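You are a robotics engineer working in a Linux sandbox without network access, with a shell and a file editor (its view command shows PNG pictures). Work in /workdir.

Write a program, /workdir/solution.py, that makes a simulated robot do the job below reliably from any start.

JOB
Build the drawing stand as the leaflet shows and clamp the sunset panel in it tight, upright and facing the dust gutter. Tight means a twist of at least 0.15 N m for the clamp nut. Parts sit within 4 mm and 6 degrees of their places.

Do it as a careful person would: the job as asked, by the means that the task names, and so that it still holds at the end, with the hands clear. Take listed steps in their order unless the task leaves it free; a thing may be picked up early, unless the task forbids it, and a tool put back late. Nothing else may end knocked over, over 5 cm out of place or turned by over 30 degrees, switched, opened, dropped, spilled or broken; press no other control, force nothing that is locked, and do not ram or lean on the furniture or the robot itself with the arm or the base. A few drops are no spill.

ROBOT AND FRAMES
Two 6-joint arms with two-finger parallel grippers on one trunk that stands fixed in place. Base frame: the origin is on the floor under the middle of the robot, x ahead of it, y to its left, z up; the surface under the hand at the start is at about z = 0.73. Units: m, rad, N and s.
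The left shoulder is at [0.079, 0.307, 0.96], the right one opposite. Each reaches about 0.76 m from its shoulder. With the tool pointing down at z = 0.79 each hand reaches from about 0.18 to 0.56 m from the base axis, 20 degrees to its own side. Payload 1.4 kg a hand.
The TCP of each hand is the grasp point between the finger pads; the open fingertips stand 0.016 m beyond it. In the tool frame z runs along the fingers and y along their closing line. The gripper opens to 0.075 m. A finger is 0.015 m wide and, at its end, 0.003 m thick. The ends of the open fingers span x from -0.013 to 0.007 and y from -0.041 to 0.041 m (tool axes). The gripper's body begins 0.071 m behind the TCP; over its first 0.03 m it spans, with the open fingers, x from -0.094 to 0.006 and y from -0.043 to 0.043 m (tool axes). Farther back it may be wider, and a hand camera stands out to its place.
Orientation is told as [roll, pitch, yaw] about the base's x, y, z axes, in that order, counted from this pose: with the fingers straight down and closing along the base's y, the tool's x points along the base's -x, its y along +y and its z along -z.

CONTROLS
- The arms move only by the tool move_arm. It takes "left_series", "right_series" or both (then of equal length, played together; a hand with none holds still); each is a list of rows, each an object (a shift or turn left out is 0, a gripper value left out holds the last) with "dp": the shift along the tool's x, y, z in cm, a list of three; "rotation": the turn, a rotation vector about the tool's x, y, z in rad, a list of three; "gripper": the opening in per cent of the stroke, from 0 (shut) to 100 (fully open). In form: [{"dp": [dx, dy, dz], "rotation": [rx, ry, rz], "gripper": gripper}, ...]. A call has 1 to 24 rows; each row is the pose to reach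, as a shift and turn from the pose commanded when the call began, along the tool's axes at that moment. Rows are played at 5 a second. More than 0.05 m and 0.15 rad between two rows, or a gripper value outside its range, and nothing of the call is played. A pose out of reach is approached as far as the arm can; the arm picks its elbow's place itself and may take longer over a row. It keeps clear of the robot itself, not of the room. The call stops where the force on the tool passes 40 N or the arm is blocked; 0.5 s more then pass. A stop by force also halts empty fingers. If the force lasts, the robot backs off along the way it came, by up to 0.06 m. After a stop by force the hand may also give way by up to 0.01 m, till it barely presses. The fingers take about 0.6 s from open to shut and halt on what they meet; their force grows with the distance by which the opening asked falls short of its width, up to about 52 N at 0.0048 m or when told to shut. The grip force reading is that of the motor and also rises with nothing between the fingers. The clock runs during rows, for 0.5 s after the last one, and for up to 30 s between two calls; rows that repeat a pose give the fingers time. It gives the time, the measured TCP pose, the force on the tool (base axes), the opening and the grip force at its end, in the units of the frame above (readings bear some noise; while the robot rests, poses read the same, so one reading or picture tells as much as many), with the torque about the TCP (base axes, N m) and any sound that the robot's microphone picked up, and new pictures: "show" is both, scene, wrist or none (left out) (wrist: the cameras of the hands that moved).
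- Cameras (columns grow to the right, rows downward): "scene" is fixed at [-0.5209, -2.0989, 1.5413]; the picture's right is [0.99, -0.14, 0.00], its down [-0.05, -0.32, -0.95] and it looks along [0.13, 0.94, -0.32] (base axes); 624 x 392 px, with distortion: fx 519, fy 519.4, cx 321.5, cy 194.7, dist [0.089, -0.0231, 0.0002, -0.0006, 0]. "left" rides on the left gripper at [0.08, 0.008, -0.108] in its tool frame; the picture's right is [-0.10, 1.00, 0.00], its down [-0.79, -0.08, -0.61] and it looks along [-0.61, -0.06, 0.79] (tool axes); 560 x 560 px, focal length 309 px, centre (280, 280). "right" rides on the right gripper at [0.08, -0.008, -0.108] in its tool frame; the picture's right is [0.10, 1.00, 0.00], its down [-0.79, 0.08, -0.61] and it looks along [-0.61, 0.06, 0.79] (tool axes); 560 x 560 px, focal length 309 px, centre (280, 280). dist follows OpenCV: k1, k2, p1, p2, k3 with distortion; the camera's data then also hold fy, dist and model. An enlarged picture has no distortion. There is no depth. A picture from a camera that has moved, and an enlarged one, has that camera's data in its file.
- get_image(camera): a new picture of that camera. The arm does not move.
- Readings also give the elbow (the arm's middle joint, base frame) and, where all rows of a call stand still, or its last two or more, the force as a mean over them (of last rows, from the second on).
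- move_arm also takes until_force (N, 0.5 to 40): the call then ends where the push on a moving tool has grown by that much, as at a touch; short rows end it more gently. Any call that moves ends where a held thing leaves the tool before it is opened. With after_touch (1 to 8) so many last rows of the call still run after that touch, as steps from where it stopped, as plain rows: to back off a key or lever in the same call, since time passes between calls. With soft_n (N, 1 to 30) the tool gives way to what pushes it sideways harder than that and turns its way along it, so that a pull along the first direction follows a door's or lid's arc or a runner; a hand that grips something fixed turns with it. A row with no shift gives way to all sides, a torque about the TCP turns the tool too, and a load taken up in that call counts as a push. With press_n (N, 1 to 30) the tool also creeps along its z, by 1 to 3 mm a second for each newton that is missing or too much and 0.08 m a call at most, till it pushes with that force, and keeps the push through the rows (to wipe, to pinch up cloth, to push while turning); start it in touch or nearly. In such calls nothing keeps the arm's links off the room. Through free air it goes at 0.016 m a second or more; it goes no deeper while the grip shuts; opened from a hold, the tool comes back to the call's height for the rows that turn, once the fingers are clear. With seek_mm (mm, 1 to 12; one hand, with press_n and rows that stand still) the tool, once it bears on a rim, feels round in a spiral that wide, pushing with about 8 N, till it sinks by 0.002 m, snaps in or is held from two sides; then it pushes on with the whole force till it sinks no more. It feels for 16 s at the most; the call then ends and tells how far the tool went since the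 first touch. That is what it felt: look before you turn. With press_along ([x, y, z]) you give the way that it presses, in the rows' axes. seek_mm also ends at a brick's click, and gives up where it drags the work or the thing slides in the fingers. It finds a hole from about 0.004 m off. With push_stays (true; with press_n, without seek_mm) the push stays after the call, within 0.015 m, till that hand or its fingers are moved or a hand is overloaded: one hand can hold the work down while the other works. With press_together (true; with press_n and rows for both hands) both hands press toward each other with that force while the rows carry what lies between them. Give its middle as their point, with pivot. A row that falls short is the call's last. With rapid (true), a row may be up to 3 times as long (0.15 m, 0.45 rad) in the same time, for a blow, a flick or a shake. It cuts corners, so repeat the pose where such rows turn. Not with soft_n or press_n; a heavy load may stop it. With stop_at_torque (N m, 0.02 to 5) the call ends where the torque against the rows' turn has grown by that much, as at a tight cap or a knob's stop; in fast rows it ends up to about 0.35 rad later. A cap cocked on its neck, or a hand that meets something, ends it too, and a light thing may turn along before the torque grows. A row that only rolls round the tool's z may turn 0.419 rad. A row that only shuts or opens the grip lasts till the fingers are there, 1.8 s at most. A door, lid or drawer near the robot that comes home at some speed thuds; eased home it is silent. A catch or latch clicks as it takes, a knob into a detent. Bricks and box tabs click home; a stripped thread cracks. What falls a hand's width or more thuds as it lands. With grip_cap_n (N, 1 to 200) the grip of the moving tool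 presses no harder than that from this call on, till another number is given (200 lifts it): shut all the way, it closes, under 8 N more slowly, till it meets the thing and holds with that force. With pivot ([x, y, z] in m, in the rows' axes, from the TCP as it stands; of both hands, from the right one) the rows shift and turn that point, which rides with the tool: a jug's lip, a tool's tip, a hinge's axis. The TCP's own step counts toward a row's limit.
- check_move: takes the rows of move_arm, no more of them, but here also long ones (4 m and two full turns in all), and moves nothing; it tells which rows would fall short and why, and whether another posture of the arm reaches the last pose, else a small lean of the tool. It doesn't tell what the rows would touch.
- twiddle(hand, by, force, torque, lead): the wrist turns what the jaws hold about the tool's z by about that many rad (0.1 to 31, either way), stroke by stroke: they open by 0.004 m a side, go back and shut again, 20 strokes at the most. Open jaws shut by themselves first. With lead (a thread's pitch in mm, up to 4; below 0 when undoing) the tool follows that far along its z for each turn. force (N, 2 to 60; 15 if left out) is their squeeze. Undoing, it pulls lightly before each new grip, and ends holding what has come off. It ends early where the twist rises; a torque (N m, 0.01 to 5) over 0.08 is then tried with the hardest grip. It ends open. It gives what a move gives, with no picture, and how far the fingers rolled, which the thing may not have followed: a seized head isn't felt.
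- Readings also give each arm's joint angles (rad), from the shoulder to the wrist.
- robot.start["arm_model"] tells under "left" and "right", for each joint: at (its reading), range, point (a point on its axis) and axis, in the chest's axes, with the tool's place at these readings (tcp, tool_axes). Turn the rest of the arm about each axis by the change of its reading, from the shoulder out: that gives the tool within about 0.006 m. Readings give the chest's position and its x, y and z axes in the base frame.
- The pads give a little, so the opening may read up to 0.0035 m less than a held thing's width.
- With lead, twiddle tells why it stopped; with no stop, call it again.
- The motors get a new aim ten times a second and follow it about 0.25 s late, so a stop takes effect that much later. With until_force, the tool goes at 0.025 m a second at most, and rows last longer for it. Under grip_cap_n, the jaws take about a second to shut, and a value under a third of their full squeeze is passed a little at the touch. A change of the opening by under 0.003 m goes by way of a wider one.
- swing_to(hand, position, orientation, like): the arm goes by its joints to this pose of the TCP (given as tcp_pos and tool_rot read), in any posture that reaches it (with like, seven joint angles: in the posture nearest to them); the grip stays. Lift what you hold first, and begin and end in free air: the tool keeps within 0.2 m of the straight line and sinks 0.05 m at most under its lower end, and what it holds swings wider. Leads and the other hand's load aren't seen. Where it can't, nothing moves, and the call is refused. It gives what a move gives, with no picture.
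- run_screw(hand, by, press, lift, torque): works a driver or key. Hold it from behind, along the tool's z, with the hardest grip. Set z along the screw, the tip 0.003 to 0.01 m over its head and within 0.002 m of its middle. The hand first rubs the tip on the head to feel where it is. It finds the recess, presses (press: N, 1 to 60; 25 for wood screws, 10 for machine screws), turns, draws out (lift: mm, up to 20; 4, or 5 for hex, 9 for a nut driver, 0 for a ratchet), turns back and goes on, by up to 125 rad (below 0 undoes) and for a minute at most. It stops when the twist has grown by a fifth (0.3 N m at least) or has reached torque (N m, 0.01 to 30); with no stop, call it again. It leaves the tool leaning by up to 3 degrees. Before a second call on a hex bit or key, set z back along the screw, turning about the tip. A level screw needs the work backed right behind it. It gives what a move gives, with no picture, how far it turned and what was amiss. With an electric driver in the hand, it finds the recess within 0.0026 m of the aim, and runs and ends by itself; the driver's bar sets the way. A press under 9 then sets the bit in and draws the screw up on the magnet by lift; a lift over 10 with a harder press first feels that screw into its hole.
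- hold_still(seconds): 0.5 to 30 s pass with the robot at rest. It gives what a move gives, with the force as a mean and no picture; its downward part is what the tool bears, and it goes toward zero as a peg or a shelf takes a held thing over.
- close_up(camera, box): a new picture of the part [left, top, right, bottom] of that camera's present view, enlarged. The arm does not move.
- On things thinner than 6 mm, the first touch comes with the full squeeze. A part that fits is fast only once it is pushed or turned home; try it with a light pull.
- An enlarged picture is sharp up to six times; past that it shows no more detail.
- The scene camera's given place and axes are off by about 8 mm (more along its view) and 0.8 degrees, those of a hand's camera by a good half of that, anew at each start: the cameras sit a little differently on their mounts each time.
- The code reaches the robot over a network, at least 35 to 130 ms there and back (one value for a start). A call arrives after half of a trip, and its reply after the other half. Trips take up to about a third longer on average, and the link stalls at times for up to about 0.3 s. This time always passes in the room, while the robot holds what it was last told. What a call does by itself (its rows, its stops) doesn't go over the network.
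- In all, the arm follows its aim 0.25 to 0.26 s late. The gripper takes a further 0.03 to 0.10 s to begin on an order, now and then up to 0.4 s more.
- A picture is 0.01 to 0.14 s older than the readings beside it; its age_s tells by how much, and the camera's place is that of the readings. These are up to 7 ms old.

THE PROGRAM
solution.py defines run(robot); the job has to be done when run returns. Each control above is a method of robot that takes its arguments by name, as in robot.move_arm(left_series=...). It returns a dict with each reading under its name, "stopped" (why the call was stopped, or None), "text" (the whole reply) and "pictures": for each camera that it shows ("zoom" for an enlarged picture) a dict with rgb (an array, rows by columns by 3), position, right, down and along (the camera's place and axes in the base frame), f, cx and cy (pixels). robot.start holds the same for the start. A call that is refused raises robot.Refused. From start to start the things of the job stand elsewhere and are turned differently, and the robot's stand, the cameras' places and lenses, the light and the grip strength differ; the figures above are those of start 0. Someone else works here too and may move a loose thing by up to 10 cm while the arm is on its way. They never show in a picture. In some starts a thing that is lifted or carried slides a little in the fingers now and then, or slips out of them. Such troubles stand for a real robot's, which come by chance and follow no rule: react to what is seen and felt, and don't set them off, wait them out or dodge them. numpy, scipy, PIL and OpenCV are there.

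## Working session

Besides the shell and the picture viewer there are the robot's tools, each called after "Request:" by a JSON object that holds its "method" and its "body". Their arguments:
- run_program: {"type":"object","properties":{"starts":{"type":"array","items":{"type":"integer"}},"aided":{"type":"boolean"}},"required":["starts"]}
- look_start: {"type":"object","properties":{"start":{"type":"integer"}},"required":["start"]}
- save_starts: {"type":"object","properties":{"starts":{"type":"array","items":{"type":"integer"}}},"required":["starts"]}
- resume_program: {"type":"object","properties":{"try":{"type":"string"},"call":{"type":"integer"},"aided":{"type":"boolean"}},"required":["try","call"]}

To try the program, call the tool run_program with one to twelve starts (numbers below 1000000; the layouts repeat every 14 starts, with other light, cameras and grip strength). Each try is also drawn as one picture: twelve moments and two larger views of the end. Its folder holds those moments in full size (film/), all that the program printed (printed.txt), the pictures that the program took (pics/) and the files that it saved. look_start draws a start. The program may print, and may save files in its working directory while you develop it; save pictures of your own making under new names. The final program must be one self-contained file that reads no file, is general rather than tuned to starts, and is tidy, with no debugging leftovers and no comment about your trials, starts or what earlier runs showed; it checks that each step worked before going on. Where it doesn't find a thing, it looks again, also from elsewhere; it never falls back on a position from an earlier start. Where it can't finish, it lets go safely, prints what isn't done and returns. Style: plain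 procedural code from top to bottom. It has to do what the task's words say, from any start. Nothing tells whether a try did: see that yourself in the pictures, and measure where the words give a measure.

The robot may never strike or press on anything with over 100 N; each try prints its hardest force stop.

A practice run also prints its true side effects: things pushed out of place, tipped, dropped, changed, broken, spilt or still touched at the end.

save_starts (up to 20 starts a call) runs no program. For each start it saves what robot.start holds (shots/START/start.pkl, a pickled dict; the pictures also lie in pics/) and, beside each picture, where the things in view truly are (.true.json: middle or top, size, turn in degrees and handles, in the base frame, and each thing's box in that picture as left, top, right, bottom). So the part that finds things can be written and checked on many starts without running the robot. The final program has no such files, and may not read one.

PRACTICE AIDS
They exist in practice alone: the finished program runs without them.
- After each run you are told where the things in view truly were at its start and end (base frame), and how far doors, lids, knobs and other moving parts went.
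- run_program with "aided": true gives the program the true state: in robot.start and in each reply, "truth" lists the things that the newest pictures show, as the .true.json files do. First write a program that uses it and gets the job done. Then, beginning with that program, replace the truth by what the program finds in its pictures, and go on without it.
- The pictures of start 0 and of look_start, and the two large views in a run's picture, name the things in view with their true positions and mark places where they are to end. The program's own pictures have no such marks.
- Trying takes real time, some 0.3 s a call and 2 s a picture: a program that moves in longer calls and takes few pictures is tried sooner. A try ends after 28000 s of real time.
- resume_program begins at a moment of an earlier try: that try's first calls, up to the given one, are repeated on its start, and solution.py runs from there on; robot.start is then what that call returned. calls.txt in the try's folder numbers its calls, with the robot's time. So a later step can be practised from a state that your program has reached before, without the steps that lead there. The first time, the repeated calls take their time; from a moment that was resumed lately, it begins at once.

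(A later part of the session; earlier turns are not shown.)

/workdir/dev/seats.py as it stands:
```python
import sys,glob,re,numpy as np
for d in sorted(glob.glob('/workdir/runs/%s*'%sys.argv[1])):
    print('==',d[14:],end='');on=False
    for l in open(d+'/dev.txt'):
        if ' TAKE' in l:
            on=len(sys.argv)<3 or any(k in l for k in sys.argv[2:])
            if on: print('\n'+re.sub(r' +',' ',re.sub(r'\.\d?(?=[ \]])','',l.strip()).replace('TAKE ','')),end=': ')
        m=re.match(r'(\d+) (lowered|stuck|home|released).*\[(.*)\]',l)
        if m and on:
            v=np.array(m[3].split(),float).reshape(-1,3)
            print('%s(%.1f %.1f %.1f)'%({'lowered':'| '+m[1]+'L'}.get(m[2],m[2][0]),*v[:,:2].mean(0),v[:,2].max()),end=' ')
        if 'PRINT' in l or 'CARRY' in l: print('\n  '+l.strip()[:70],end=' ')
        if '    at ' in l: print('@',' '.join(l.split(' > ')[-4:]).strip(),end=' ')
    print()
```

```bash
cd /workdir; cat src/p5_motion.py
```

```text
# ---------------------------------------------------------------- keeping clear

PLATFORM = np.array([[[-0.2, 0.185], [-0.42, 0.42], [0.83, 0.89]]])
TABLE = np.array([[[-1, 2], [-2, 2], [0, TABLE_Z]]])
# In the drawing board's frame: the leaflet that stands on it, and the other kit with its leaflet beside it.
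NEIGHBOURS = np.array([[-340, 100, 278 + 24 * k, 480, 0, 80 + 66 * k] for k in range(4)]
                      + [[-1200, -425, 20, 400, 0, 55], [-1200, -590, 0, 400, 0, 170], [-1200, -430, 260, 480, 0, 280]]
                      ).reshape(-1, 3, 2) * MM
# Balls (x, y, z, radius) that cover the links, by link.
ARM_BALLS = {1: np.array([[0, 0, z, 45] for z in (70, 140, 210, 264)]) * MM,
             2: np.array([[x, 0, min(x, 60), 40] for x in (50, 100, 150, 200, 245)]) * MM,
             3: np.array([[37, 0, 30, 36], [74, 0, 0, 36], [74, 0, 60, 40]]) * MM,
             6: np.array([[-44, 0, z, 33] for z in (-100, -130, -160, -185)]
                         + [[x, y, -76, 17] for x in (-79, -56, -32, -9) for y in (-30, -10, 10, 30)]
                         + [[x, 0, -119, 15] for x in (0, 30, 60)] + [[87, y, -119, 19] for y in (-8, 8)]) * MM}
FINGER_BALLS = np.array([[x, thick / 2, min(z, 14.5), thick / 2] for z, back, thick in zip(FINGER_Z, FINGER_BACK, FINGER_THICK)
                         for x in np.linspace(back + thick / 2, 7 - thick / 2, 3)]) * MM
ARMS_GAP = 0.015


def finger_balls(width):
    finger = FINGER_BALLS + [0, width / 2, 0, 0]
    return np.r_[finger, finger * [1, -1, 1, 1]]


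def thing_balls(thing):
    """Points all through a thing, as balls without size."""
    axes = [np.linspace(low, high, int((high - low) / 0.03) + 2) for low, high in thing.shape.bounds]
    return np.array(list(itertools.product(*axes, [0.0])))


def moved_balls(T, balls):
    middles = apply(T, balls[:, :3])
    return np.concatenate([middles, np.broadcast_to(balls[:, 3:], middles.shape[:-1] + (1,))], -1)


def arm_balls(hand, angles, width, load=None):
    frames = chain(hand.root, angles)
    parts = [moved_balls(frames[link], balls) for link, balls in ARM_BALLS.items()]
    parts.append(moved_balls(frames[6], finger_balls(width)))
    if load:
        parts.append(moved_balls(frames[6] @ load.pose, thing_balls(load)))
    return np.concatenate(parts, -2)


def box_distance(points, boxes):
    """How far each point is from the nearest box; below zero inside it."""
    columns = np.ascontiguousarray(points.reshape(-1, points.shape[-1]).T)
    beyond = abs(columns - boxes.mean(2, keepdims=True)) - np.diff(boxes) / 2
    return (np.sqrt((beyond.clip(0) ** 2).sum(1)) + beyond.max(1).clip(max=0)).min(0).reshape(points.shape[:-1])


def gap_to(balls, solids):
    """The least distance of each set of balls from solids (poses with boxes); beyond 5 cm it is only a bound."""
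    least = np.ones(balls.shape[:-2])
    for T, boxes in solids:
        points = np.tensordot(balls[..., :3] - T[:3, 3], T[:3, :3], 1)
        gap = box_distance(points, np.c_[boxes[:, :, 0].min(0), boxes[:, :, 1].max(0)][None]) - balls[..., 3]
        near = gap < 0.05
        if len(boxes) > 1 and near.any():
            gap[near] = box_distance(points[near], boxes) - balls[..., 3][near]
        least = np.minimum(least, gap.min(-1))
    return least


def gap_between(balls, others):
    a, b = balls[..., :3], np.swapaxes(others[..., :3], -1, -2)
    squares = (a * a).sum(-1, keepdims=True) + (b * b).sum(-2, keepdims=True) - 2 * a @ b
    return ((np.sqrt(abs(squares)) - others[..., None, :, 3]).min(-1) - balls[..., 3]).min(-1)


def held_by(w, hand):
    return next((thing for thing in known(w) if thing.carrier is hand), None)


def solids(w, without=()):
    """All that stands still, but for the things with these names."""
    found = [(np.eye(4), PLATFORM), (np.eye(4), TABLE)]
    found += [(place_of(t), t.shape.boxes) for t in known(w) if not is_hand(t.carrier) and t.name not in without]
    if w.things["board"].pose is not None:
        found.append((place_of(w.things["board"]), NEIGHBOURS))
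    return found


def clearance(w, hand, joints):
    """How far the arm, with what it holds, keeps from everything at each row of joint readings."""
    other = other_hand(w, hand)
    balls = arm_balls(hand, true_angles(hand, joints), hand.width, held_by(w, hand))
    others = arm_balls(other, true_angles(other, other.joints), other.width, held_by(w, other))
    return np.minimum(gap_to(balls, solids(w)), gap_between(balls, others) - ARMS_GAP)


JOINT_LEVER = np.array([0.45, 0.45, 0.4, 0.25, 0.2, 0.13])


def apart(postures, others):
    """About how far the arm moves from each of some postures to each of the others."""
    return norm((postures[..., None, :] - others) * JOINT_LEVER, axis=-1)


def in_view(a, b, is_free):
    """Whether the joints can turn evenly from one posture to another."""
    way = np.linspace(a, b, int(norm((a - b) * JOINT_LEVER) / 0.012) + 4)
    return is_free(way[2::5]).all() and is_free(way).all()


def shortest_route(nodes, tolls, is_free):
    """The cheapest free route from the first of these postures to the second, or None."""
    cost, passed = apart(nodes, nodes) + 0.05 + tolls[:, None] + tolls, set()
    for _ in range(120):
        before = dijkstra(cost, indices=1, return_predecessors=True)[1]
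        if before[0] < 0:
            break
        route = [0]
        while route[-1] != 1:
            route.append(before[route[-1]])
        for i, j in zip(route, route[1:]):
            if (i, j) not in passed and not in_view(nodes[i], nodes[j], is_free):
                cost[[i, j]] *= 1.02
                cost[:, [i, j]] *= 1.02
                cost[i, j] = cost[j, i] = 0
                break
            passed.add((i, j))
        else:
            return nodes[route]
    return None


def grown_route(w, hand, nodes, is_free):
    """The same through narrow places: a tree of free steps grows from each end until the two see each other."""
    trees = [[nodes[:1]], [nodes[1:2]]]
    for tree, other in itertools.islice(itertools.cycle((trees, trees[::-1])), 60):
        tips, targets = (np.array([branch[-1] for branch in branches]) for branches in (tree, other))
        steps = w.random.normal([0, 0, 0.03, 0, 0, 0], np.repeat([0.05, 0.15], 3), (16, 6)) * (w.random.random((16, 6)) < 0.5)
        nearby, room = joints_for(hand, displaced(true_chain(hand, w.random.choice(tips, 16))[6], steps))
        aims = np.r_[nearby[room > 0], w.random.choice(nodes, 5), w.random.choice(targets, 2)]
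        nearest, distance = apart(aims, tips).argmin(1), apart(aims, tips).min(1, keepdims=True)
        ways = tips[nearest] + np.linspace(0, (aims - tips[nearest]) * 0.12 / distance.clip(0.12), 11)
        for k, count in enumerate(is_free(ways[1:]).cumprod(0).sum(0)):
            if count > 2:
                tree.append(np.r_[tree[nearest[k]], [ways[count, k]]])
                rest = other[apart(ways[count, k], targets).argmin()][::-1]
                if in_view(ways[count, k], rest[0], is_free):
                    return np.r_[tree[-1], rest][::1 if tree is trees[0] else -1]
    return None


def straightened(route, is_free):
    """A route without the postures that it can do without."""
    kept = [0]
    while kept[-1] < len(route) - 1:
        later = range(len(route) - 1, kept[-1] + 1, -1)
        kept.append(next((k for k in later if in_view(route[kept[-1]], route[k], is_free)), kept[-1] + 1))
    return route[kept]


def free_route(w, hand, goal, gap):
    """Postures, from the present one to the goal, between which the joints can turn evenly without a touch; or None.

    The arm keeps the given gap near both ends, or what little it has there, and a wide one on the way.
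    """
    ends = np.array([hand.joints, goal])
    end_gaps = clearance(w, hand, ends) - 0.002

    def is_free(postures):
        from_ends = apart(postures, ends)
        needed = np.minimum(end_gaps + 0.05 * from_ends, gap + 0.1 * (from_ends - 0.15).clip(0))
        return clearance(w, hand, postures) > needed.min(-1).clip(max=0.015)

    tools = true_chain(hand, ends)[6]
    raised = [shift(z=up) @ T @ shift(z=-back) for T in tools for up in (0, 0.04, 0.09, 0.15, 0.21) for back in (0, 0.06, 0.12)]
    direct = true_chain(hand, np.linspace(*ends, 200))[6]
    aside = displaced(direct, w.random.normal([0, 0, 0.08, 0, 0, 0], np.repeat([0.08, 0.2], 3), (200, 6)))
    spare, room = joints_for(hand, np.r_[raised, aside])
    spare = spare[room > 0.02]
    nodes = np.r_[ends, spare[is_free(spare)]]
    too_high = (true_chain(hand, nodes)[6][:, 2, 3] - tools[:, 2, 3].max()).clip(0) * bool(held_by(w, hand))
    route = shortest_route(nodes, 1.5 * too_high, is_free)
    if route is None:
        route = grown_route(w, hand, nodes, is_free)
    return None if route is None else straightened(route, is_free)


# ---------------------------------------------------------------- moving

STROKE = 0.075
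STIFFNESS = np.array([300, 300, 250, 14, 14, 11])
SHAKE = np.outer([1, -0.85, 0.7, -0.55, 0.4, -0.2, 0], [3, 5, -6, 14, -14, 12]) * 1e-3


def take_reading(w, reading):
    w.reading = reading
    for hand in w.hands:
        note_joints(w, hand, solve_chain(hand.shoulder, read_pose(reading, hand.name))[0])
        hand.width = reading[hand.name + "_grip_width"]


def check_holds(w):
    """Shut a grip that has gone slack again, and see whether the fingers still hold their thing."""
    for hand in w.hands:
        thing = held_by(w, hand)
        if thing and w.reading[hand.name + "_gripper_force"] < 20:
            take_reading(w, w.robot.move_arm(**{hand.name + "_series": [{"gripper": 0}] * 4}))
        if thing and hand.width < 0.0015:
            fall = corners(thing)[:, 2].min() - TABLE_Z
            assume(w, thing, None, shift(z=-fall) @ place_of(thing), NUDGED)
            thing.trust = -FULL_TRUST
            raise Failed(f"the {thing.name} slipped out of the fingers")


def aimed_joints(hand):
    return solve_chain(hand.shoulder, hand.aim)[0]


def aimed_pose(hand):
    """Where the tool would truly be if nothing held it back."""
    return true_chain(hand, aimed_joints(hand))[6]


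def play(w, moves, opening=None, **options):
    """Play rows of joint readings, given as (hand, rows) pairs of equal length. Tells why it stopped, or None."""
    for first in range(0, len(moves[0][1]), 24):
        series, aims = {}, {}
        for hand, rows in moves:
            aims[hand.name] = chain(hand.shoulder, np.array(rows[first:first + 24]))[6]
            grip = {} if opening is None else {"gripper": float(np.clip(100 * opening / STROKE, 0, 100))}
            series[hand.name + "_series"] = [{"dp": (100 * x[:3]).tolist(), "rotation": x[3:].tolist(), **grip}
                                             for x in untwist(inv(hand.aim) @ aims[hand.name])]
        take_reading(w, w.robot.move_arm(**series, **options))
        for hand, _ in moves:
            hand.aim = read_pose(w.reading, hand.name) if w.reading["stopped"] else aims[hand.name][-1]
        if w.reading["stopped"]:
            break
    check_holds(w)
    return w.reading["stopped"]


def evenly(hand, postures, pace):
    """Rows through these postures, starting at the present aim, with the tool moving `pace` metres a row at most."""
    rows = [aimed_joints(hand)]
    for goal in postures:
        fine = chain(hand.shoulder, np.linspace(rows[-1], goal, 9))[6]
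        steps = untwist(inv(fine[:-1]) @ fine[1:])
        longest = 8 * max(norm(steps[:, :3], axis=1).max(), norm(steps[:, 3:], axis=1).max() / 3)
        rows += list(np.linspace(rows[-1], goal, int(longest / pace) + 2)[1:])
    return rows[1:]


def go_through(w, hand, postures, pace, exactly=False, opening=None):
    """Move through free air. To end exactly, a dying shake frees the joints from their friction."""
    rows = evenly(hand, postures, pace)
    stopped = play(w, [(hand, rows + list(rows[-1] + SHAKE if exactly else []))], opening)
    off = untwist(inv(hand.aim) @ read_pose(w.reading, hand.name))
    if exactly or norm(off[:3]) > 0.004 or norm(off[3:]) > 0.025:
        hand.aim = hand.aim @ twist(off * (0.6 if norm(off[:3]) < 0.002 else 1))
    if stopped or norm(off[:3]) > 0.02 or norm(off[3:]) > 0.1:
        raise Failed(f"the {hand.name} arm did not get there ({stopped or 'it fell short'})")


def travel(w, hand, joints, opening=None):
    """Go to a posture by a way that touches nothing."""
    if norm((joints - hand.joints) * JOINT_LEVER) > 0.003:
        for gap in (0.015, 0.01, 0.005, 0.003):
            route = free_route(w, hand, joints, gap)
            if route is not None:
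                break
        else:
            raise Failed(f"the {hand.name} arm has no free way")
        go_through(w, hand, np.repeat(route[1:], 2, 0)[:-1], (gap + 0.005) * (1.5 if held_by(w, hand) else 2.15))
    if opening is not None and abs(opening - hand.width) > 0.002:
        set_grip(w, hand, opening)


def postures_for(hand, poses):
    joints, room = joints_for(hand, np.array(poses))
    if room.min() < -0.02:
        raise Failed(f"a pose is out of the {hand.name} arm's reach")
    return joints


def straight(A, B):
    step = untwist(inv(A) @ B)
    return between(A, B, int(max(norm(step[:3]) / 0.02, norm(step[3:]) / 0.1)) + 1)


def glide(w, hand, T, pace=0.02, exactly=False, opening=None):
    """Take the tool straight to the pose T."""
    go_through(w, hand, postures_for(hand, straight(tool_pose(hand), T)), pace, exactly, opening)


def settle(w, hand, T, points, tolerance):
    """Correct the tool by its readings until these points (tool frame) are where they would be with it at T."""
    for _ in range(10):
        miss = (apply(tool_pose(hand), points) - apply(T, points)) * [1, 1, 0.6]
        if norm(miss, axis=1).max() < tolerance:
            break
        glide(w, hand, T, 0.008, True)
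        tolerance *= 1.08


def press_through(w, hand, rows, **options):
    """Play rows whether or not something holds the tool back. A tremor keeps the joints free."""
    tremor = 0.6 * SHAKE[0] * (-1) ** np.arange(len(rows))[:, None]
    tremor[-1] = 0
    return play(w, [(hand, rows + tremor)], **options)


def bearing(hand, poses, point, push):
    """Rows that hold the tool at these poses while a point of it (tool frame) pushes down on something this hard."""
    rows = postures_for(hand, poses)
    frames = true_chain(hand, rows)
    at = frames[6][:, :3, :3] @ point + frames[6][:, :3, 3]
    torques = [push * np.cross(at - F[:, :3, 3], F[:, :3, axis])[:, 2] for F, axis in zip(frames, JOINT_AXES)]
    return rows + np.transpose(torques) / STIFFNESS


def relax(w, hand):
    """Stop pressing: aim the tool at where it is."""
    play(w, [(hand, list(hand.joints + 0.6 * SHAKE))])


def set_grip(w, hand, opening, **options):
    play(w, [(hand, [aimed_joints(hand)])], opening, **options)


def park(w, hand):
    travel(w, hand, np.array([0.35 * hand.side, -0.35, 0.2, 1.25, 0, 0]), None if held_by(w, hand) else STROKE)
```

```bash
cd /workdir; cat src/p6_look.py src/q1_nut.py src/q2_job.py
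```

```text
# ---------------------------------------------------------------- looking

def take_view(w, hand, zoom_on=None):
    """A new picture, enlarged round the given points of the room if they fill only a small part of it."""
    picture = None
    if zoom_on is not None:
        lens = w.robot.start["pictures"][hand.name]
        size, seen = len(lens["rgb"]), apply(inv(camera_pose(hand)), zoom_on)
        uv = lens["f"] * seen[:, :2] / np.maximum(seen[:, 2:], 0.01) + [lens["cx"], lens["cy"]]
        side = int(max(np.ptp(uv, axis=0).max() + 50, 160))
        if side < 0.8 * size:
            left, top = np.clip((uv.min(0) + uv.max(0) - side) / 2, 0, size - side).astype(int).tolist()
            picture = w.robot.close_up(camera=hand.name, box=[left, top, left + side, top + side])["pictures"]["zoom"]
    picture = picture or w.robot.get_image(camera=hand.name)["pictures"][hand.name]
    note_joints(w, hand, solve_chain(hand.shoulder, picture_pose(picture) @ inv(hand.given_mount))[0])
    return new_view(w, hand, picture)


def loosen(w, thing, scale=1.0):
    """Allow for the thing having slid in the fingers, or having been pushed where it stands."""
    if is_hand(thing.carrier):
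        add_doubt(w, thing, scale * np.array([0.006, 0.0015, 0.006, 0.03, 0.15, 0.03]), tool_pose(thing.carrier))
    else:
        add_doubt(w, thing, scale * np.array([0.01, 0.01, 0.002, 0.02, 0.02, 0.08]))


def witness(thing, fit, par=0.42):
    """How much one fit speaks for the thing being there, or against it."""
    return (fit.merit - par) * min(2 * fit.count / len(thing.shape.edges), 1)


def follow_things(w, view, wanted=()):
    """Fit all known things in a view, the surest first. Gives the fits, with `good` set on those learnt from.

    A wanted thing that does not fit well is searched for farther from where it should be.
    """
    def sureness(thing):
        points = visible_edges(view, thing.shape, as_seen(w, view.hand, thing)[0], [])[0]
        return len(points) / (1e-6 + w.cov.diagonal()[thing.at:thing.at + 6] @ [1, 1, 1, 0.01, 0.01, 0.01]) ** 0.25

    fits = {}
    for thing in sorted(known(w), key=sureness, reverse=True):
        fit = fit_thing(w, view, thing)
        if fit and fit.count >= 25:
            if thing.name in wanted and (fit.share < 0.65 or fit.support < 0.4 or fit.surprise > 25):
                cov = w.cov.copy()
                loosen(w, thing)
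                wider = fit_thing(w, view, thing)
                if wider and wider.share > 0.55 and wider.merit > fit.merit + 0.03:
                    fit = wider
                else:
                    w.cov = cov
            fits[thing.name] = fit
            thing.trust = np.clip(thing.trust + witness(thing, fit, 0.22 if thing.kind == "gutter" else 0.36), -FULL_TRUST, FULL_TRUST)
            fit.good = fit.share > 0.55 and fit.support > 0.25 and fit.surprise < (35 if thing.name in wanted else 18)
            if fit.good:
                learn(w, fit.G, fit.change, fit.information)
    return fits


def look(w, hand, thing, *also, zoom_on=None):
    """Take a picture and learn from it, above all about these things. Tells whether it showed the first."""
    fits = follow_things(w, take_view(w, hand, zoom_on), [wanted.name for wanted in (thing, *also)])
    return thing.name in fits and fits[thing.name].good


def corners(thing, T=None):
    return apply(place_of(thing) if T is None else T, np.array(list(itertools.product(*thing.shape.bounds))))


def middle(thing):
    return corners(thing).mean(0)


def doubt_left(w, hand, joints, spot, things):
    """How unsure the things' places near a spot would still be after a picture from this posture."""
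    lens, present = w.robot.start["pictures"][hand.name], hand.joints
    view = SimpleNamespace(f=lens["f"], centre=np.array([lens["cx"], lens["cy"]]), size=len(lens["rgb"]))
    hand.joints, variance = joints, 0
    for thing in things:
        T, information = inv(camera_pose(hand)) @ place_of(thing), np.diag(np.repeat([0.003, 0.01], 3) ** -2.0)
        points, along = visible_edges(view, thing.shape, T, sight_blockers(w, hand, thing))
        if len(points) >= 35:
            J = edge_jacobian(view, T, points, edge_normals(view, T, points, along)[1])
            J = np.sqrt(edge_weights(J, along))[:, None] * J @ adjoint(inv(place_of(thing)) @ frame(spot))
            information += J.T @ J
        variance += inv(information).diagonal()[:3].sum()
    hand.joints = present
    return math.sqrt(variance)


def go_to_see(w, hand, spot, things):
    """Bring a camera to where it sees the things near a spot well. Tells whether there was such a place."""
    side, rise, roll, nearness, dip = w.random.uniform([-PI, 0.1, -1.3, 2.2, 0.1], [PI, 1.45, 1.3, 6, 0.5], (6000, 5)).T
    cameras = frame(spot) @ turn(Z, side) @ turn(X, PI / 2 + rise) @ turn(Z, roll) @ shift(z=-1 / nearness)
    tools = cameras @ turn(X, -dip) @ inv(hand.mount)
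    joints = joints_for(hand, tools[reach(hand, tools)[2] > 0.08])[0]
    joints = joints[clearance(w, hand, joints) > 0.03][:70]
    for posture in sorted(joints, key=lambda posture: doubt_left(w, hand, posture, spot, things))[:3]:
        try:
            travel(w, hand, posture)
            return True
        except Failed:
            continue
    return False


def look_from_afar(w, hand, thing):
    """Go and look at a thing with a free hand, and withdraw again. Tells whether it was there."""
    seen = go_to_see(w, hand, middle(thing), [thing]) and look(w, hand, thing)
    park(w, hand)
    return seen


# ---------------------------------------------------------------- tightening the nut

NUT_HOME = shift(z=0.032)
THREAD_LEAD = 0.001 / (2 * PI)
ROLL = 1.6
TIGHT = 0.33


def nut_height(w):
    return (w.things["nut"].pose - NUT_HOME)[2, 3]


def nut_grips(hand, foot, rolls):
    """Tool poses that pinch the nut from above and follow it down its thread as they roll."""
    outward = math.atan2(*(foot - hand.shoulder[:3, 3])[1::-1])
    return frame(foot) @ shift(z=0.0195 - THREAD_LEAD * (ROLL - rolls)) @ turn(Z, outward + rolls) @ DOWN @ shift(-0.001)


def twist_felt(w, hand):
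    """The twist on the nut by the lesser of two signs: how far the wrist's roll lags its aim, and the torque reading."""
    lag = (aimed_joints(hand) - hand.joints)[5]
    return min(9.7 * (lag - 0.006), w.reading[hand.name + "_moment"][2] + 0.05)


def turn_nut(w, hand, foot):
    """Turn the pinched nut through one stroke, in shorter steps as it comes home. Gives the twist at the end."""
    roll, felt, near = ROLL, 0.0, nut_height(w) < 0.0016
    while roll > -ROLL and felt < TIGHT:
        step = min(0.12 if felt > 0.14 else 0.32 if near else 0.8, roll + ROLL + 0.001)
        rolls = np.linspace(roll, roll - step, 7)[1:]
        stopped = play(w, [(hand, bearing(hand, nut_grips(hand, foot, rolls), np.zeros(3), 1))])
        roll, felt = roll - step, twist_felt(w, hand)
        if stopped:
            break
    say('stroke', '%.2f %.2f h %.1f' % (roll, felt, nut_height(w) * 1e3))
    if felt > 0.14:
        ease = (aimed_joints(hand) - hand.joints)[5] + 0.06 * felt
        play(w, [(hand, aimed_joints(hand) - np.outer([0.5, 1], ease * np.eye(6)[5]))])
    return felt


def tighten(w):
    """Screw the nut down, stroke by stroke, until it is home and takes about twice the twist that the job asks."""
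    nut, rail, rolls = w.things["nut"], w.things["rail"], np.linspace(-ROLL, ROLL, 9)
    hand = max(w.hands, key=lambda hand: reach(hand, nut_grips(hand, place_of(nut)[:3, 3], rolls))[2].min())
    park(w, other_hand(w, hand))
    travel(w, hand, postures_for(hand, shift(z=0.018) @ nut_grips(hand, place_of(nut)[:3, 3], rolls[-1])), 0.04)
    for _ in range(24):
        add_doubt(w, nut, [0.0001, 0.0001, 0.0005, 0.001, 0.001, 0.001])
        add_doubt(w, w.things["base"], 0.3 * NUDGED)
        look(w, hand, nut, w.things["clamp"])
        if nut.trust < 0:
            raise Failed("the nut is not on its stud")
        foot = place_of(nut)[:3, 3]
        glide(w, hand, nut_grips(hand, foot, rolls[-1]), 0.008, True)
        set_grip(w, hand, 0)
        gripped = abs(hand.width - 0.0255) < 0.003
        felt = turn_nut(w, hand, foot) if gripped else 0.0
        set_grip(w, hand, 0.04)
        if felt >= TIGHT or not gripped:
            break
        nut.pose = shift(z=-np.clip(nut_height(w), 0, 2 * ROLL * THREAD_LEAD)) @ nut.pose
        back = postures_for(hand, nut_grips(hand, foot, rolls))
        go_through(w, hand, back[back[:, 5] < hand.joints[5]], 0.045)
    glide(w, hand, shift(z=0.018) @ tool_pose(hand), 0.01)
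    if felt < TIGHT or nut_height(w) > 0.0025:
        raise Failed("the nut does not come home tight")
    w.nut_twist = felt


# ---------------------------------------------------------------- the job

MOST_TROUBLES = 8


def loose_parts(w):
    """The parts that are not known to sit in their seats, in the leaflet's order."""
    return [w.things[name] for name in JOINTS if not w.things[name].sits]


def next_move(w):
    """Do the next thing that the job needs."""
    loose = loose_parts(w)
    if any(thing.carrier is None and thing.trust <= 0 for thing in w.things.values()):
        survey(w)
    elif loose and loose[0].carrier is parent_of(w, loose[0]):
        check_seat(w, loose[0])
    elif len(loose) == len(JOINTS) and not on_site(w):
        place_base(w)
    elif loose:
        add_part(w, loose[0])
    else:
        tighten(w)


def empty_hands(w):
    for hand in w.hands:
        if held_by(w, hand):
            put_aside(w, held_by(w, hand))
        elif hand.width < 0.003:
            set_grip(w, hand, 0.01)


def attempt(step, w, *arguments):
    """Do a step and tell whether it went well."""
    try:
        step(w, *arguments)
    except (Failed, w.robot.Refused, np.linalg.LinAlgError) as trouble:
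        print("Trouble:", trouble)
        return False
    return True


def run(robot):
    w, troubles = new_world(robot), 0
    while w.nut_twist < TIGHT and troubles < MOST_TROUBLES:
        if not attempt(next_move, w):
            troubles += 1
            if not is_hand(w.things["panel"].carrier):
                attempt(empty_hands, w)
            troubles += 0 if attempt(survey, w) else 3
    attempt(empty_hands, w)
    for hand in w.hands:
        attempt(park, w, hand)
    if w.nut_twist >= TIGHT:
        print(f"The stand is built and the panel is clamped; the nut took {w.nut_twist:.2f} N m.")
    else:
        print("Not done:", *(f"the {part.name} is not in its place;" for part in loose_parts(w)), "the nut is not tight.")
```

```bash
cd /workdir; cat src/p7_grasp.py; python dev/seats.py 044 panel | head -150
```

```text
# ---------------------------------------------------------------- taking things and putting them down

def grips_at(point, closing, width, depths, cost=0.0):
    """Tool poses in a thing's frame that pinch it at a point (mm), closing along a level direction, from all round."""
    about, depth, flip = (v.ravel() for v in np.meshgrid(np.radians(np.arange(0, 360, 5)), depths, (0, PI)))
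    tools = frame(np.array(point) * MM) @ turn(Z, closing + flip) @ turn(Y, about) @ DOWN @ shift(z=(depth - 16) * MM)
    return [SimpleNamespace(tool=T, width=width * MM, cost=cost + 0.06 * (max(depths) - d)) for T, d in zip(tools, depth)]


def grip_table(grips, upright=0.6):
    """Grips as arrays. `upright` is the cost of a radian between the fingers and the thing's own downward direction."""
    tools = np.array([g.tool for g in grips])
    return SimpleNamespace(tools=tools, widths=np.array([g.width for g in grips]),
                           costs=np.array([g.cost for g in grips]) + upright * np.arccos(np.clip(-tools[:, 2, 2], -1, 1)))


GRIPS = {
    "post": grip_table([g for s in (-1, 1) for g in grips_at((0, 0, 85 * s), PI / 2, 18, (6, 7), 1.2)
                        + [g for z in (64, 45, 25) for g in grips_at((0, 0, z * s), PI / 2, 26, (5, 7), z / 200)]], 0),
    "ledge": grip_table([g for x in (0, -15, 15, -30, 30, -44, 44) for g in grips_at((x, 0, 16), 0, 36, (5, 10), abs(x) / 100)]),
    "gutter": grip_table([g for x in (0, -25, 25, -55, 55) for g in grips_at((x, 0, 14), 0, 34, (4, 7), abs(x) / 60)]),
    "rail": grip_table([g for x in (0, -20, 20, -40, 40) for g in grips_at((x, 0, 14), 0, 22, (5, 10), abs(x) / 60)]
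                       + [g for a in range(6) for g in grips_at((0, 0, 38), a * PI / 6, 5, (5, 10), 3)]),
    "panel": grip_table([g for x in (-80, 80) for z in (55, 70, 85, 100) for g in grips_at((x, 0, z), 0, 6, (5, 8))], 0),
    "clamp": grip_table([g for y in (0, -12, 12) for g in grips_at((0, y, 17), PI / 2, 50, (6, 10), abs(y) / 40)]
                        + [g for x in (0, -12, 12) for g in grips_at((x, 0, 15), 0, 53, (6, 10), abs(x) / 40)]),
    "nut": grip_table([g for a in range(12) for g in grips_at((0, 0, 9), a * PI / 12, 27, (4, 6))]),
}
# The hand may come at a light thing askew (about the vertical, and leaning sideways): it turns as the fingers shut.
SKEWS = np.array(list(itertools.product((0, -0.15, 0.15, -0.3, 0.3, -0.45, 0.45), (0, -0.15, 0.15, -0.3, 0.3))))
PANEL_SKEWS = np.array([(s * swivel, 0) for swivel in np.arange(0, 0.66, 0.05) for s in (-1, 1)])
LET_GO = {"gutter": 0.007, "panel": -0.0025}
IN_HAND = [0.002, 0.001, 0.002, 0.02, 0.04, 0.02]
NUDGED = np.array([0.002, 0.002, 0.0002, 0.002, 0.002, 0.015])
JUST_PUT = [0.003, 0.003, 0.001, 0.01, 0.01, 0.03]


def backed_off(tools, distance):
    """The same tool poses, drawn back between straight up and along the fingers."""
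    way = [0, 0, 1] - tools[..., :3, 2] - tools[..., 2:3, 1] * tools[..., :3, 1]
    return frame(distance * way / norm(way, axis=-1, keepdims=True).clip(0.1)) @ tools


def withdraw(w, hand, distance, pace=0.01, opening=None):
    """Draw the hand back, as far as the arm can."""
    joints, room = joints_for(hand, backed_off(tool_pose(hand), np.linspace(0, distance, 4)[1:, None]))
    go_through(w, hand, joints[:max(np.cumprod(room > -0.02).sum(), 1)], pace, opening=opening)


def reach_cost(hand, *stages):
    """The cost of nearing a joint's limit, for tool poses given stage by stage; infinite where out of reach."""
    room = np.min([reach(hand, tools)[2] for tools in stages], 0)
    return np.where(room > 0.02, 6 * np.maximum(0.15 - room, 0), np.inf)


def touch_cost(w, hand, costs, openings, without, *stages):
    """Add to finite costs that of coming near anything with the open hand; infinite where it would touch."""
    costs, around = costs.copy(), solids(w, without)
    fingers = len(finger_balls(0))
    for tools, opening in itertools.product(stages, np.unique(openings)):
        chosen = np.isfinite(costs) & (openings == opening)
        if chosen.any():
            balls = arm_balls(hand, reach(hand, tools[chosen])[0], min(opening, STROKE))
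            arm_gap, finger_gap = gap_to(balls[:, :-fingers], around), gap_to(balls[:, -fingers:], around)
            costs[chosen] += np.where(np.minimum(arm_gap, finger_gap) > 0.0012, (130 * np.maximum(0.012 - arm_gap, 0)) ** 2, np.inf)
    return costs


def ways_to_take(w, hand, thing, T, chosen, skews):
    """For each chosen grip on a thing at T: the least cost of taking it so, the tool pose, and the opening.

    Grips like those that were tried before cost a little more.
    """
    grips = GRIPS[thing.kind]
    square = T @ grips.tools[chosen]
    own_costs = grips.costs[chosen].copy()
    for tried in (grips.tools[grip] for name, grip in thing.grips_tried if name == hand.name):
        own_costs += 0.3 * np.exp(-norm(untwist(inv(tried) @ grips.tools[chosen]) / np.repeat([0.03, 0.4], 3), axis=1) ** 2)
    ways = SimpleNamespace(costs=np.full(len(square), np.inf), tools=square.copy(), openings=np.zeros(len(square)))
    for swivel, lean in skews:
        if 4 * abs(swivel) + 6 * abs(lean) > ways.costs.min(initial=np.inf) + 0.7:
            continue
        tips = frame((square @ shift(z=0.01))[:, :3, 3])
        tools = shift(z=0.02 * abs(lean)) @ tips @ turn(Z, swivel) @ inv(tips) @ square
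        tools = tools @ shift(z=0.01) @ turn(X, lean) @ shift(z=-0.01)
        effort = own_costs + 4 * abs(swivel) + 6 * abs(lean) + reach_cost(hand, tools, backed_off(tools, 0.05))
        for play_room, extra in ((0.024, 0), (0.012, 0.5)):
            openings = grips.widths[chosen] * (1 + swivel ** 2) + play_room + 0.02 * abs(swivel)
            costs = np.where((effort + extra < ways.costs) & (tools[:, 2, 2] < 0), effort + extra, np.inf)
            costs = touch_cost(w, hand, costs, openings, (), tools, backed_off(tools, 0.02), backed_off(tools, 0.05))
            better = costs < ways.costs
            ways.costs[better], ways.tools[better], ways.openings[better] = costs[better], tools[better], openings[better]
    return ways


def cost_to_put(w, hand, thing, T, chosen, height):
    """The cost, for each chosen grip, of lowering a thing to T from this height and letting go.

    It is better if the hand's own camera has the thing's foot in view, and not from straight above.
    """
    grips = GRIPS[thing.kind]
    tools = T @ grips.tools[chosen]
    stages = tools, shift(z=height) @ tools, backed_off(tools, 0.03)
    cameras = tools @ hand.mount
    sight = [*T[:2, 3], corners(thing, T)[:, 2].min()] - cameras[:, :3, 3]
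    sight /= norm(sight, axis=1)[:, None]
    blind = ((sight * cameras[:, :3, 2]).sum(1) < 0.79) | (sight[:, 2] < -0.95)
    openings = grips.widths[chosen] + LET_GO.get(thing.kind, 0.012)
    return touch_cost(w, hand, reach_cost(hand, *stages) + 0.4 * blind, openings, [thing.name], *stages)


def outline_gap(thing, poses, T, bounds):
    """How far, seen from above, a thing at each of these poses stays from a box at T."""
    ours = corners(thing, poses)[..., :2]
    theirs = apply(T, np.array(list(itertools.product(*bounds))))[:, :2]
    axes = np.concatenate([poses[:, :2, :3], np.broadcast_to(T[:2, :3], (len(poses), 2, 3))], 2) + 1e-9
    axes = axes / norm(axes, axis=1, keepdims=True)
    a, b = ours @ axes, theirs @ axes
    return np.maximum(a.min(1) - b.max(1), b.min(1) - a.max(1)).max(1)


def free_room(w, thing, poses):
    """How far, seen from above, a thing at each of these poses stays from all other things."""
    around = [(place_of(t), t.shape.bounds) for t in known(w) if t is not thing and t.kind != "board"]
    around += [(place_of(w.things["board"]), box) for box in NEIGHBOURS]
    return np.min([outline_gap(thing, poses, *other) for other in around], 0)


def resting_places(w, thing):
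    """Where a thing can lie flat on the table or the board, clear of the others and of the site. The panel rests in its block."""
    board, base = w.things["board"], w.things["base"]
    if thing.kind == "panel":
        return slots(w)
    x, y, yaw = (v.ravel() for v in np.meshgrid(np.arange(0.25, 0.54, 0.035), np.arange(-0.54, 0.5, 0.045), np.arange(12) * PI / 6))
    poses = shift(x, y, TABLE_Z) @ turn(Z, yaw) @ RESTING.get(thing.kind, np.eye(4))
    on_board = apply(inv(place_of(board)), corners(thing, poses))
    on_board = ((abs(on_board[..., 0]) < 0.36) & (on_board[..., 1] > 0.01)).all(1)
    poses[on_board, 2, 3] += BOARD_Z - TABLE_Z
    flat = on_board | (outline_gap(thing, poses, place_of(board), board.shape.bounds) > 0.012)
    room = np.minimum(free_room(w, thing, poses), outline_gap(thing, poses, building_site(w), base.shape.bounds) - 0.01)
    return poses[flat & (room > 0.025)]


def best_move(takes, put_costs, chosen, goal):
    """The cheapest pairing of taking and putting, given both for each hand."""
    moves = []
    for (hand, ways), costs, indices in zip(takes, put_costs, chosen):
        if len(indices):
            k = np.argmin(ways.costs[indices] + costs)
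            grip = indices[k]
            moves.append(SimpleNamespace(hand=hand, grip=grip, tool=ways.tools[grip], opening=ways.openings[grip],
                                         cost=ways.costs[grip] + costs[k], goal=goal))
    return min(moves, key=lambda move: move.cost, default=SimpleNamespace(cost=np.inf))


def plan_move(w, thing, goal=None, height=0.03):
    """How to bring a thing to a goal: at once (`final`) or by way of a resting place.

    Without a goal, the thing is only put out of the way. The rail may be fetched by its stud, but not fitted so.
    """
    grips = GRIPS[thing.kind]
    skews = PANEL_SKEWS if thing.kind == "panel" else SKEWS
    takes = [(hand, ways_to_take(w, hand, thing, place_of(thing), slice(None), skews)) for hand in w.hands]
    takeable = [np.flatnonzero(np.isfinite(ways.costs)) for _, ways in takes]
    best, final_costs = SimpleNamespace(cost=np.inf), np.full((2, len(grips.costs)), np.inf)
    fitting = np.flatnonzero(grips.widths > grips.widths.max() / 2)
    for symmetry in [] if goal is None else SYMMETRIES[thing.kind]:
        costs = [cost_to_put(w, hand, thing, goal @ symmetry, fitting, height) for hand in w.hands]
        final_costs[:, fitting] = np.minimum(final_costs[:, fitting], costs)
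        best = min(best, best_move(takes, costs, [fitting] * 2, goal @ symmetry), key=lambda move: move.cost)
    best.final = True
    if best.cost < (np.inf if thing.kind == "panel" else 2.5):
        return best
    if thing.kind == "panel":
        raise Failed("no hand can bring the panel from where it is to the stand")
    places = resting_places(w, thing)
    takeable = [indices[np.argsort(ways.costs[indices])[:40]] for indices, (_, ways) in zip(takeable, takes)]
    onward = [np.argsort(costs + grips.costs)[:min(30, np.isfinite(costs).sum())] for costs in final_costs]

    def rough(choices, costs):
        by_hand = [reach_cost(hand, places[:, None] @ grips.tools[k[::3]]) + c[k[::3]]
                   for hand, k, c in zip(w.hands, choices, costs)]
        return np.concatenate(by_hand, 1).min(1, initial=20)

    distance = norm(places[:, :2, 3] - (place_of(thing) if goal is None else goal)[:2, 3], axis=1)
    guess = distance + 2 * rough(takeable, [ways.costs for _, ways in takes]) + rough(onward, final_costs + grips.costs)
    for k in np.argsort(guess + w.random.random(len(guess)) * 0.3)[:25]:
        costs = [cost_to_put(w, hand, thing, places[k], indices, 0.04) for hand, indices in zip(w.hands, takeable)]
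        move = best_move(takes, costs, takeable, places[k])
        later = [ways_to_take(w, hand, thing, places[k], indices, SKEWS[:1]).costs + costs[indices]
                 for hand, indices, costs in zip(w.hands, onward, final_costs)]
        move.cost, move.final = move.cost + 1.5 + distance[k] + np.concatenate(later).min(initial=20), False
        best = min(best, move, key=lambda m: m.cost)
    if not np.isfinite(best.cost):
        raise Failed(f"no hand can take the {thing.name} where it lies")
    return best


def drawn_into_reach(hand, T, grip):
    """The posture that grips the panel squarely once its side edge has been drawn round as little as is needed."""
    hinge = frame((T @ shift(-grip[0, 3]))[:3, 3])
    tools = hinge @ turn(Z, 0.6 * PANEL_SKEWS[:, 0]) @ inv(hinge) @ T @ grip
    costs = reach_cost(hand, tools, shift(z=0.035) @ tools) + 10 * abs(PANEL_SKEWS[:, 0])
    if not np.isfinite(costs.min()):
        raise Failed("the panel is too far away")
    return postures_for(hand, tools[costs.argmin()])


def take(w, thing, move):
    """Close a hand on a thing as planned, looking on the way, and lift it."""
    hand, grips = move.hand, GRIPS[thing.kind]
    aim = inv(place_of(thing)) @ move.tool
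    thing.grips_tried.append((hand.name, move.grip))
    park(w, other_hand(w, hand))
    travel(w, hand, postures_for(hand, backed_off(move.tool, 0.05)), STROKE)
    for distance in (0.02, 0):
        add_doubt(w, thing, NUDGED)
        if not look(w, hand, thing) and not look_from_afar(w, other_hand(w, hand), thing):
            raise Failed(f"the {thing.name} is not where it was")
        glide(w, hand, backed_off(place_of(thing) @ aim, distance), 0.008, distance == 0, move.opening)
    if thing.kind == "panel":
        go_through(w, hand, [drawn_into_reach(hand, place_of(thing), grips.tools[move.grip])], 0.004, True, 0.022)
    set_grip(w, hand, 0)
    if abs(hand.width - grips.widths[move.grip] + 0.001) > 0.004:
        withdraw(w, hand, 0.04, 0.005, move.opening)
        raise Failed(f"the fingers missed the {thing.name}")
    assume(w, thing, hand, tool_pose(hand) @ inv(grips.tools[move.grip]), IN_HAND, tool_pose(hand))
    if thing.kind == "panel":
        glide(w, hand, shift(z=0.035) @ tool_pose(hand), 0.01)
    else:
        withdraw(w, hand, 0.05)
    if not look(w, hand, thing):
        loosen(w, thing, 0.5)


def last_holder(w, thing):
    return next(hand for hand in w.hands if hand.name == thing.grips_tried[-1][0])


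def let_go(w, hand, thing):
    set_grip(w, hand, GRIPS[thing.kind].widths[thing.grips_tried[-1][1]] + max(LET_GO.get(thing.kind, 0.012), 0.0012))
    withdraw(w, hand, 0.04)


def put_down(w, thing, goal):
    hand = thing.carrier
    travel(w, hand, postures_for(hand, shift(z=0.035) @ goal @ inv(thing.pose)))
    look(w, hand, thing)
    glide(w, hand, shift(z=0.001) @ goal @ inv(thing.pose), 0.006)
    assume(w, thing, None, goal, JUST_PUT)
    let_go(w, hand, thing)
    look(w, hand, thing)


def put_aside(w, thing):
    """Lay a held thing on the nearest free place that its grip allows."""
    hand, places = thing.carrier, resting_places(w, thing)
    costs = reach_cost(hand, places @ inv(thing.pose)) + norm(places[:, :3, 3] - middle(thing), axis=1)
    for place in places[np.argsort(costs)[:60]]:
        if np.isfinite(cost_to_put(w, hand, thing, place, [thing.grips_tried[-1][1]], 0.04)[0]):
            put_down(w, thing, place)
            return
    raise Failed(f"there is no place to lay the {thing.name} down")


== 044_start26
  26 CARRY [436.9 -37.  740.4] [350.1 -40.  735.5] cost 2.8 
  44 CARRY [348.6 -35.7 737.4] [ 325. -100.  730.] cost 0.9 
  439 PRINT Trouble: the gutter did not stay in its seat @ next_move next_move check_seat check_seat 
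562 panel right [ 86 0 59 0 959 0 ] skew 0.50 cost 2 True: | 587L(0.6 1.2 11.7) h(-0.1 0.5 -0.4) | 602L(1.4 1.2 10.6) h(3.0 0.4 -0.9) | 617L(1.0 0.4 10.1) h(2.6 0.7 1.5) | 630L(2.1 0.7 9.8) h(0.4 -0.0 1.7) r(1.6 0.6 1.3) 
== 044_start27
  41 CARRY [523.3  54.3 739.3] [350.1   0.  735. ] cost 5.0 
  61 CARRY [342.7   3.4 736.9] [ 325. -100.  730.] cost 2.5 
  71 PRINT Trouble: the base is not where it was @ next_move place_base carry_base carry_base 
  99 CARRY [309.2 -78.7 731.7] [320. -80. 730.] cost 5.7 
  117 CARRY [323.3 -79.5 731.7] [ 325. -100.  730.] cost 0.4 
506 panel left [ -90 0 72 0 -1309 0 ] skew 0.40 cost 2 True: | 536L(2.7 2.3 16.9) s(3.5 3.7 17.8) | 545L(2.5 0.8 16.4) s(3.0 3.0 17.7) | 563L(0.2 -0.4 15.7) s(1.2 1.5 16.5) | 574L(-3.7 -2.1 8.9) h(-1.8 -1.8 2.3) h(-1.2 -0.1 1.1) | 595L(2.2 2.7 15.9) s(3.8 3.5 18.2) | 604L(1.8 1.0 17.4) s(2.2 3.4 18.2) | 618L(3.0 3.6 17.4) s(4.5 4.7 16.1) | 630L(-0.2 1.9 15.8) s(3.0 2.6 15.3) | 649L(1.6 3.3 17.3) s(2.2 5.2 18.3) | 670L(1.9 2.1 17.2) s(1.7 4.4 18.3) | 680L(2.0 1.8 17.8) s(2.0 4.7 17.1) 
  684 PRINT Trouble: the panel does not go into its seat @ add_part fit_part put_into_seat put_into_seat | 722L(3.2 1.7 16.6) s(3.8 3.4 17.9) | 732L(2.2 1.7 17.5) s(2.2 3.8 17.9) | 742L(1.8 0.8 17.1) s(2.2 2.5 18.2) | 759L(-3.5 -2.4 6.8) h(-1.5 -2.1 3.8) h(1.0 -2.3 2.8) h(2.2 -1.2 3.0) | 803L(-2.7 -1.6 8.2) h(-0.5 -1.1 -0.7) | 827L(0.2 2.2 12.9) h(-0.1 -0.8 -1.2) | 848L(-1.6 -0.5 8.4) 
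== 044_start28
  26 CARRY [410.8  19.7 738.7] [ 325. -100.  730.] cost 2.0 
394 panel right [ 86 0 59 0 1047 0 ] skew 0.50 cost 2 True: | 424L(0.0 -0.1 11.0) h(-0.3 0.0 13.8) h(0.0 2.0 12.7) h(-0.5 0.1 12.8) | 445L(0.9 -0.6 11.6) h(-0.4 -0.0 13.7) h(-0.6 1.7 12.0) h(-0.8 -0.7 13.1) | 473L(0.6 -0.4 11.5) h(-1.1 1.8 14.4) h(-1.6 1.6 15.0) h(-1.7 1.7 14.8) | 495L(0.7 -0.2 13.8) h(-0.8 1.8 15.6) h(-0.9 1.3 14.6) h(-2.1 1.3 16.0) | 518L(1.4 -0.4 12.8) h(-0.2 1.8 14.3) h(-0.8 1.9 14.1) h(-0.9 2.4 14.2) | 539L(0.8 -0.8 11.3) h(-0.5 -0.6 15.5) h(-0.1 -0.6 14.8) h(-1.1 -1.1 15.3) | 563L(0.5 -1.1 11.6) h(-1.1 0.5 16.2) h(-0.9 -0.1 15.7) h(-1.6 -0.5 16.0) 
  580 PRINT Trouble: the panel does not go into its seat @ add_part fit_part put_into_seat put_into_seat | 608L(-0.4 -0.8 11.3) h(-1.5 1.7 16.5) h(-2.3 2.0 15.1) h(-3.1 1.4 14.1) | 633L(0.5 -0.5 12.5) h(-0.5 0.8 14.4) h(-1.2 1.1 16.6) h(-1.4 1.1 13.8) | 657L(0.2 -1.1 13.1) h(-1.3 0.5 14.8) h(-1.5 0.4 14.6) h(-1.9 1.4 14.3) | 678L(0.3 -0.1 13.0) h(-0.1 1.1 -0.6) | 695L(0.3 -0.4 11.6) h(1.1 -0.1 2.0) | 709L(0.4 -1.8 9.8) h(-0.8 -0.7 2.7) h(-1.8 -0.1 5.5) h(-1.8 -0.1 1.7) | 732L(0.8 -0.5 8.7) h(0.4 0.1 1.7) r(1.6 -0.0 -0.4) 
== 044_start34
  42 CARRY [344.6 -92.6 739.2] [ 289.1 -100.   730. ] cost 1.3 
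391 panel right [ 84 0 61 0 523 0 ] skew 0.35 cost 1 True: | 426L(-4.7 2.6 15.8) s(-2.5 4.9 14.4) | 438L(-0.5 -2.2 13.3) h(2.1 0.6 0.5) | 457L(0.5 0.9 10.1) h(-1.0 -0.3 1.3) | 471L(-4.9 3.4 16.5) s(-3.5 4.1 16.5) | 479L(-3.9 1.7 16.8) s(-3.2 3.4 16.7) | 494L(0.0 -1.7 11.6) h(0.5 -0.6 0.4) | 514L(-3.9 1.1 15.4) s(-2.8 2.2 18.1) | 525L(0.9 -1.7 10.2) h(-1.1 -0.5 3.0) h(-2.0 -0.1 2.7) h(-2.1 -0.0 2.7) | 554L(1.4 -0.6 9.6) h(1.7 0.9 0.2) r(3.5 1.1 -1.7) 
```

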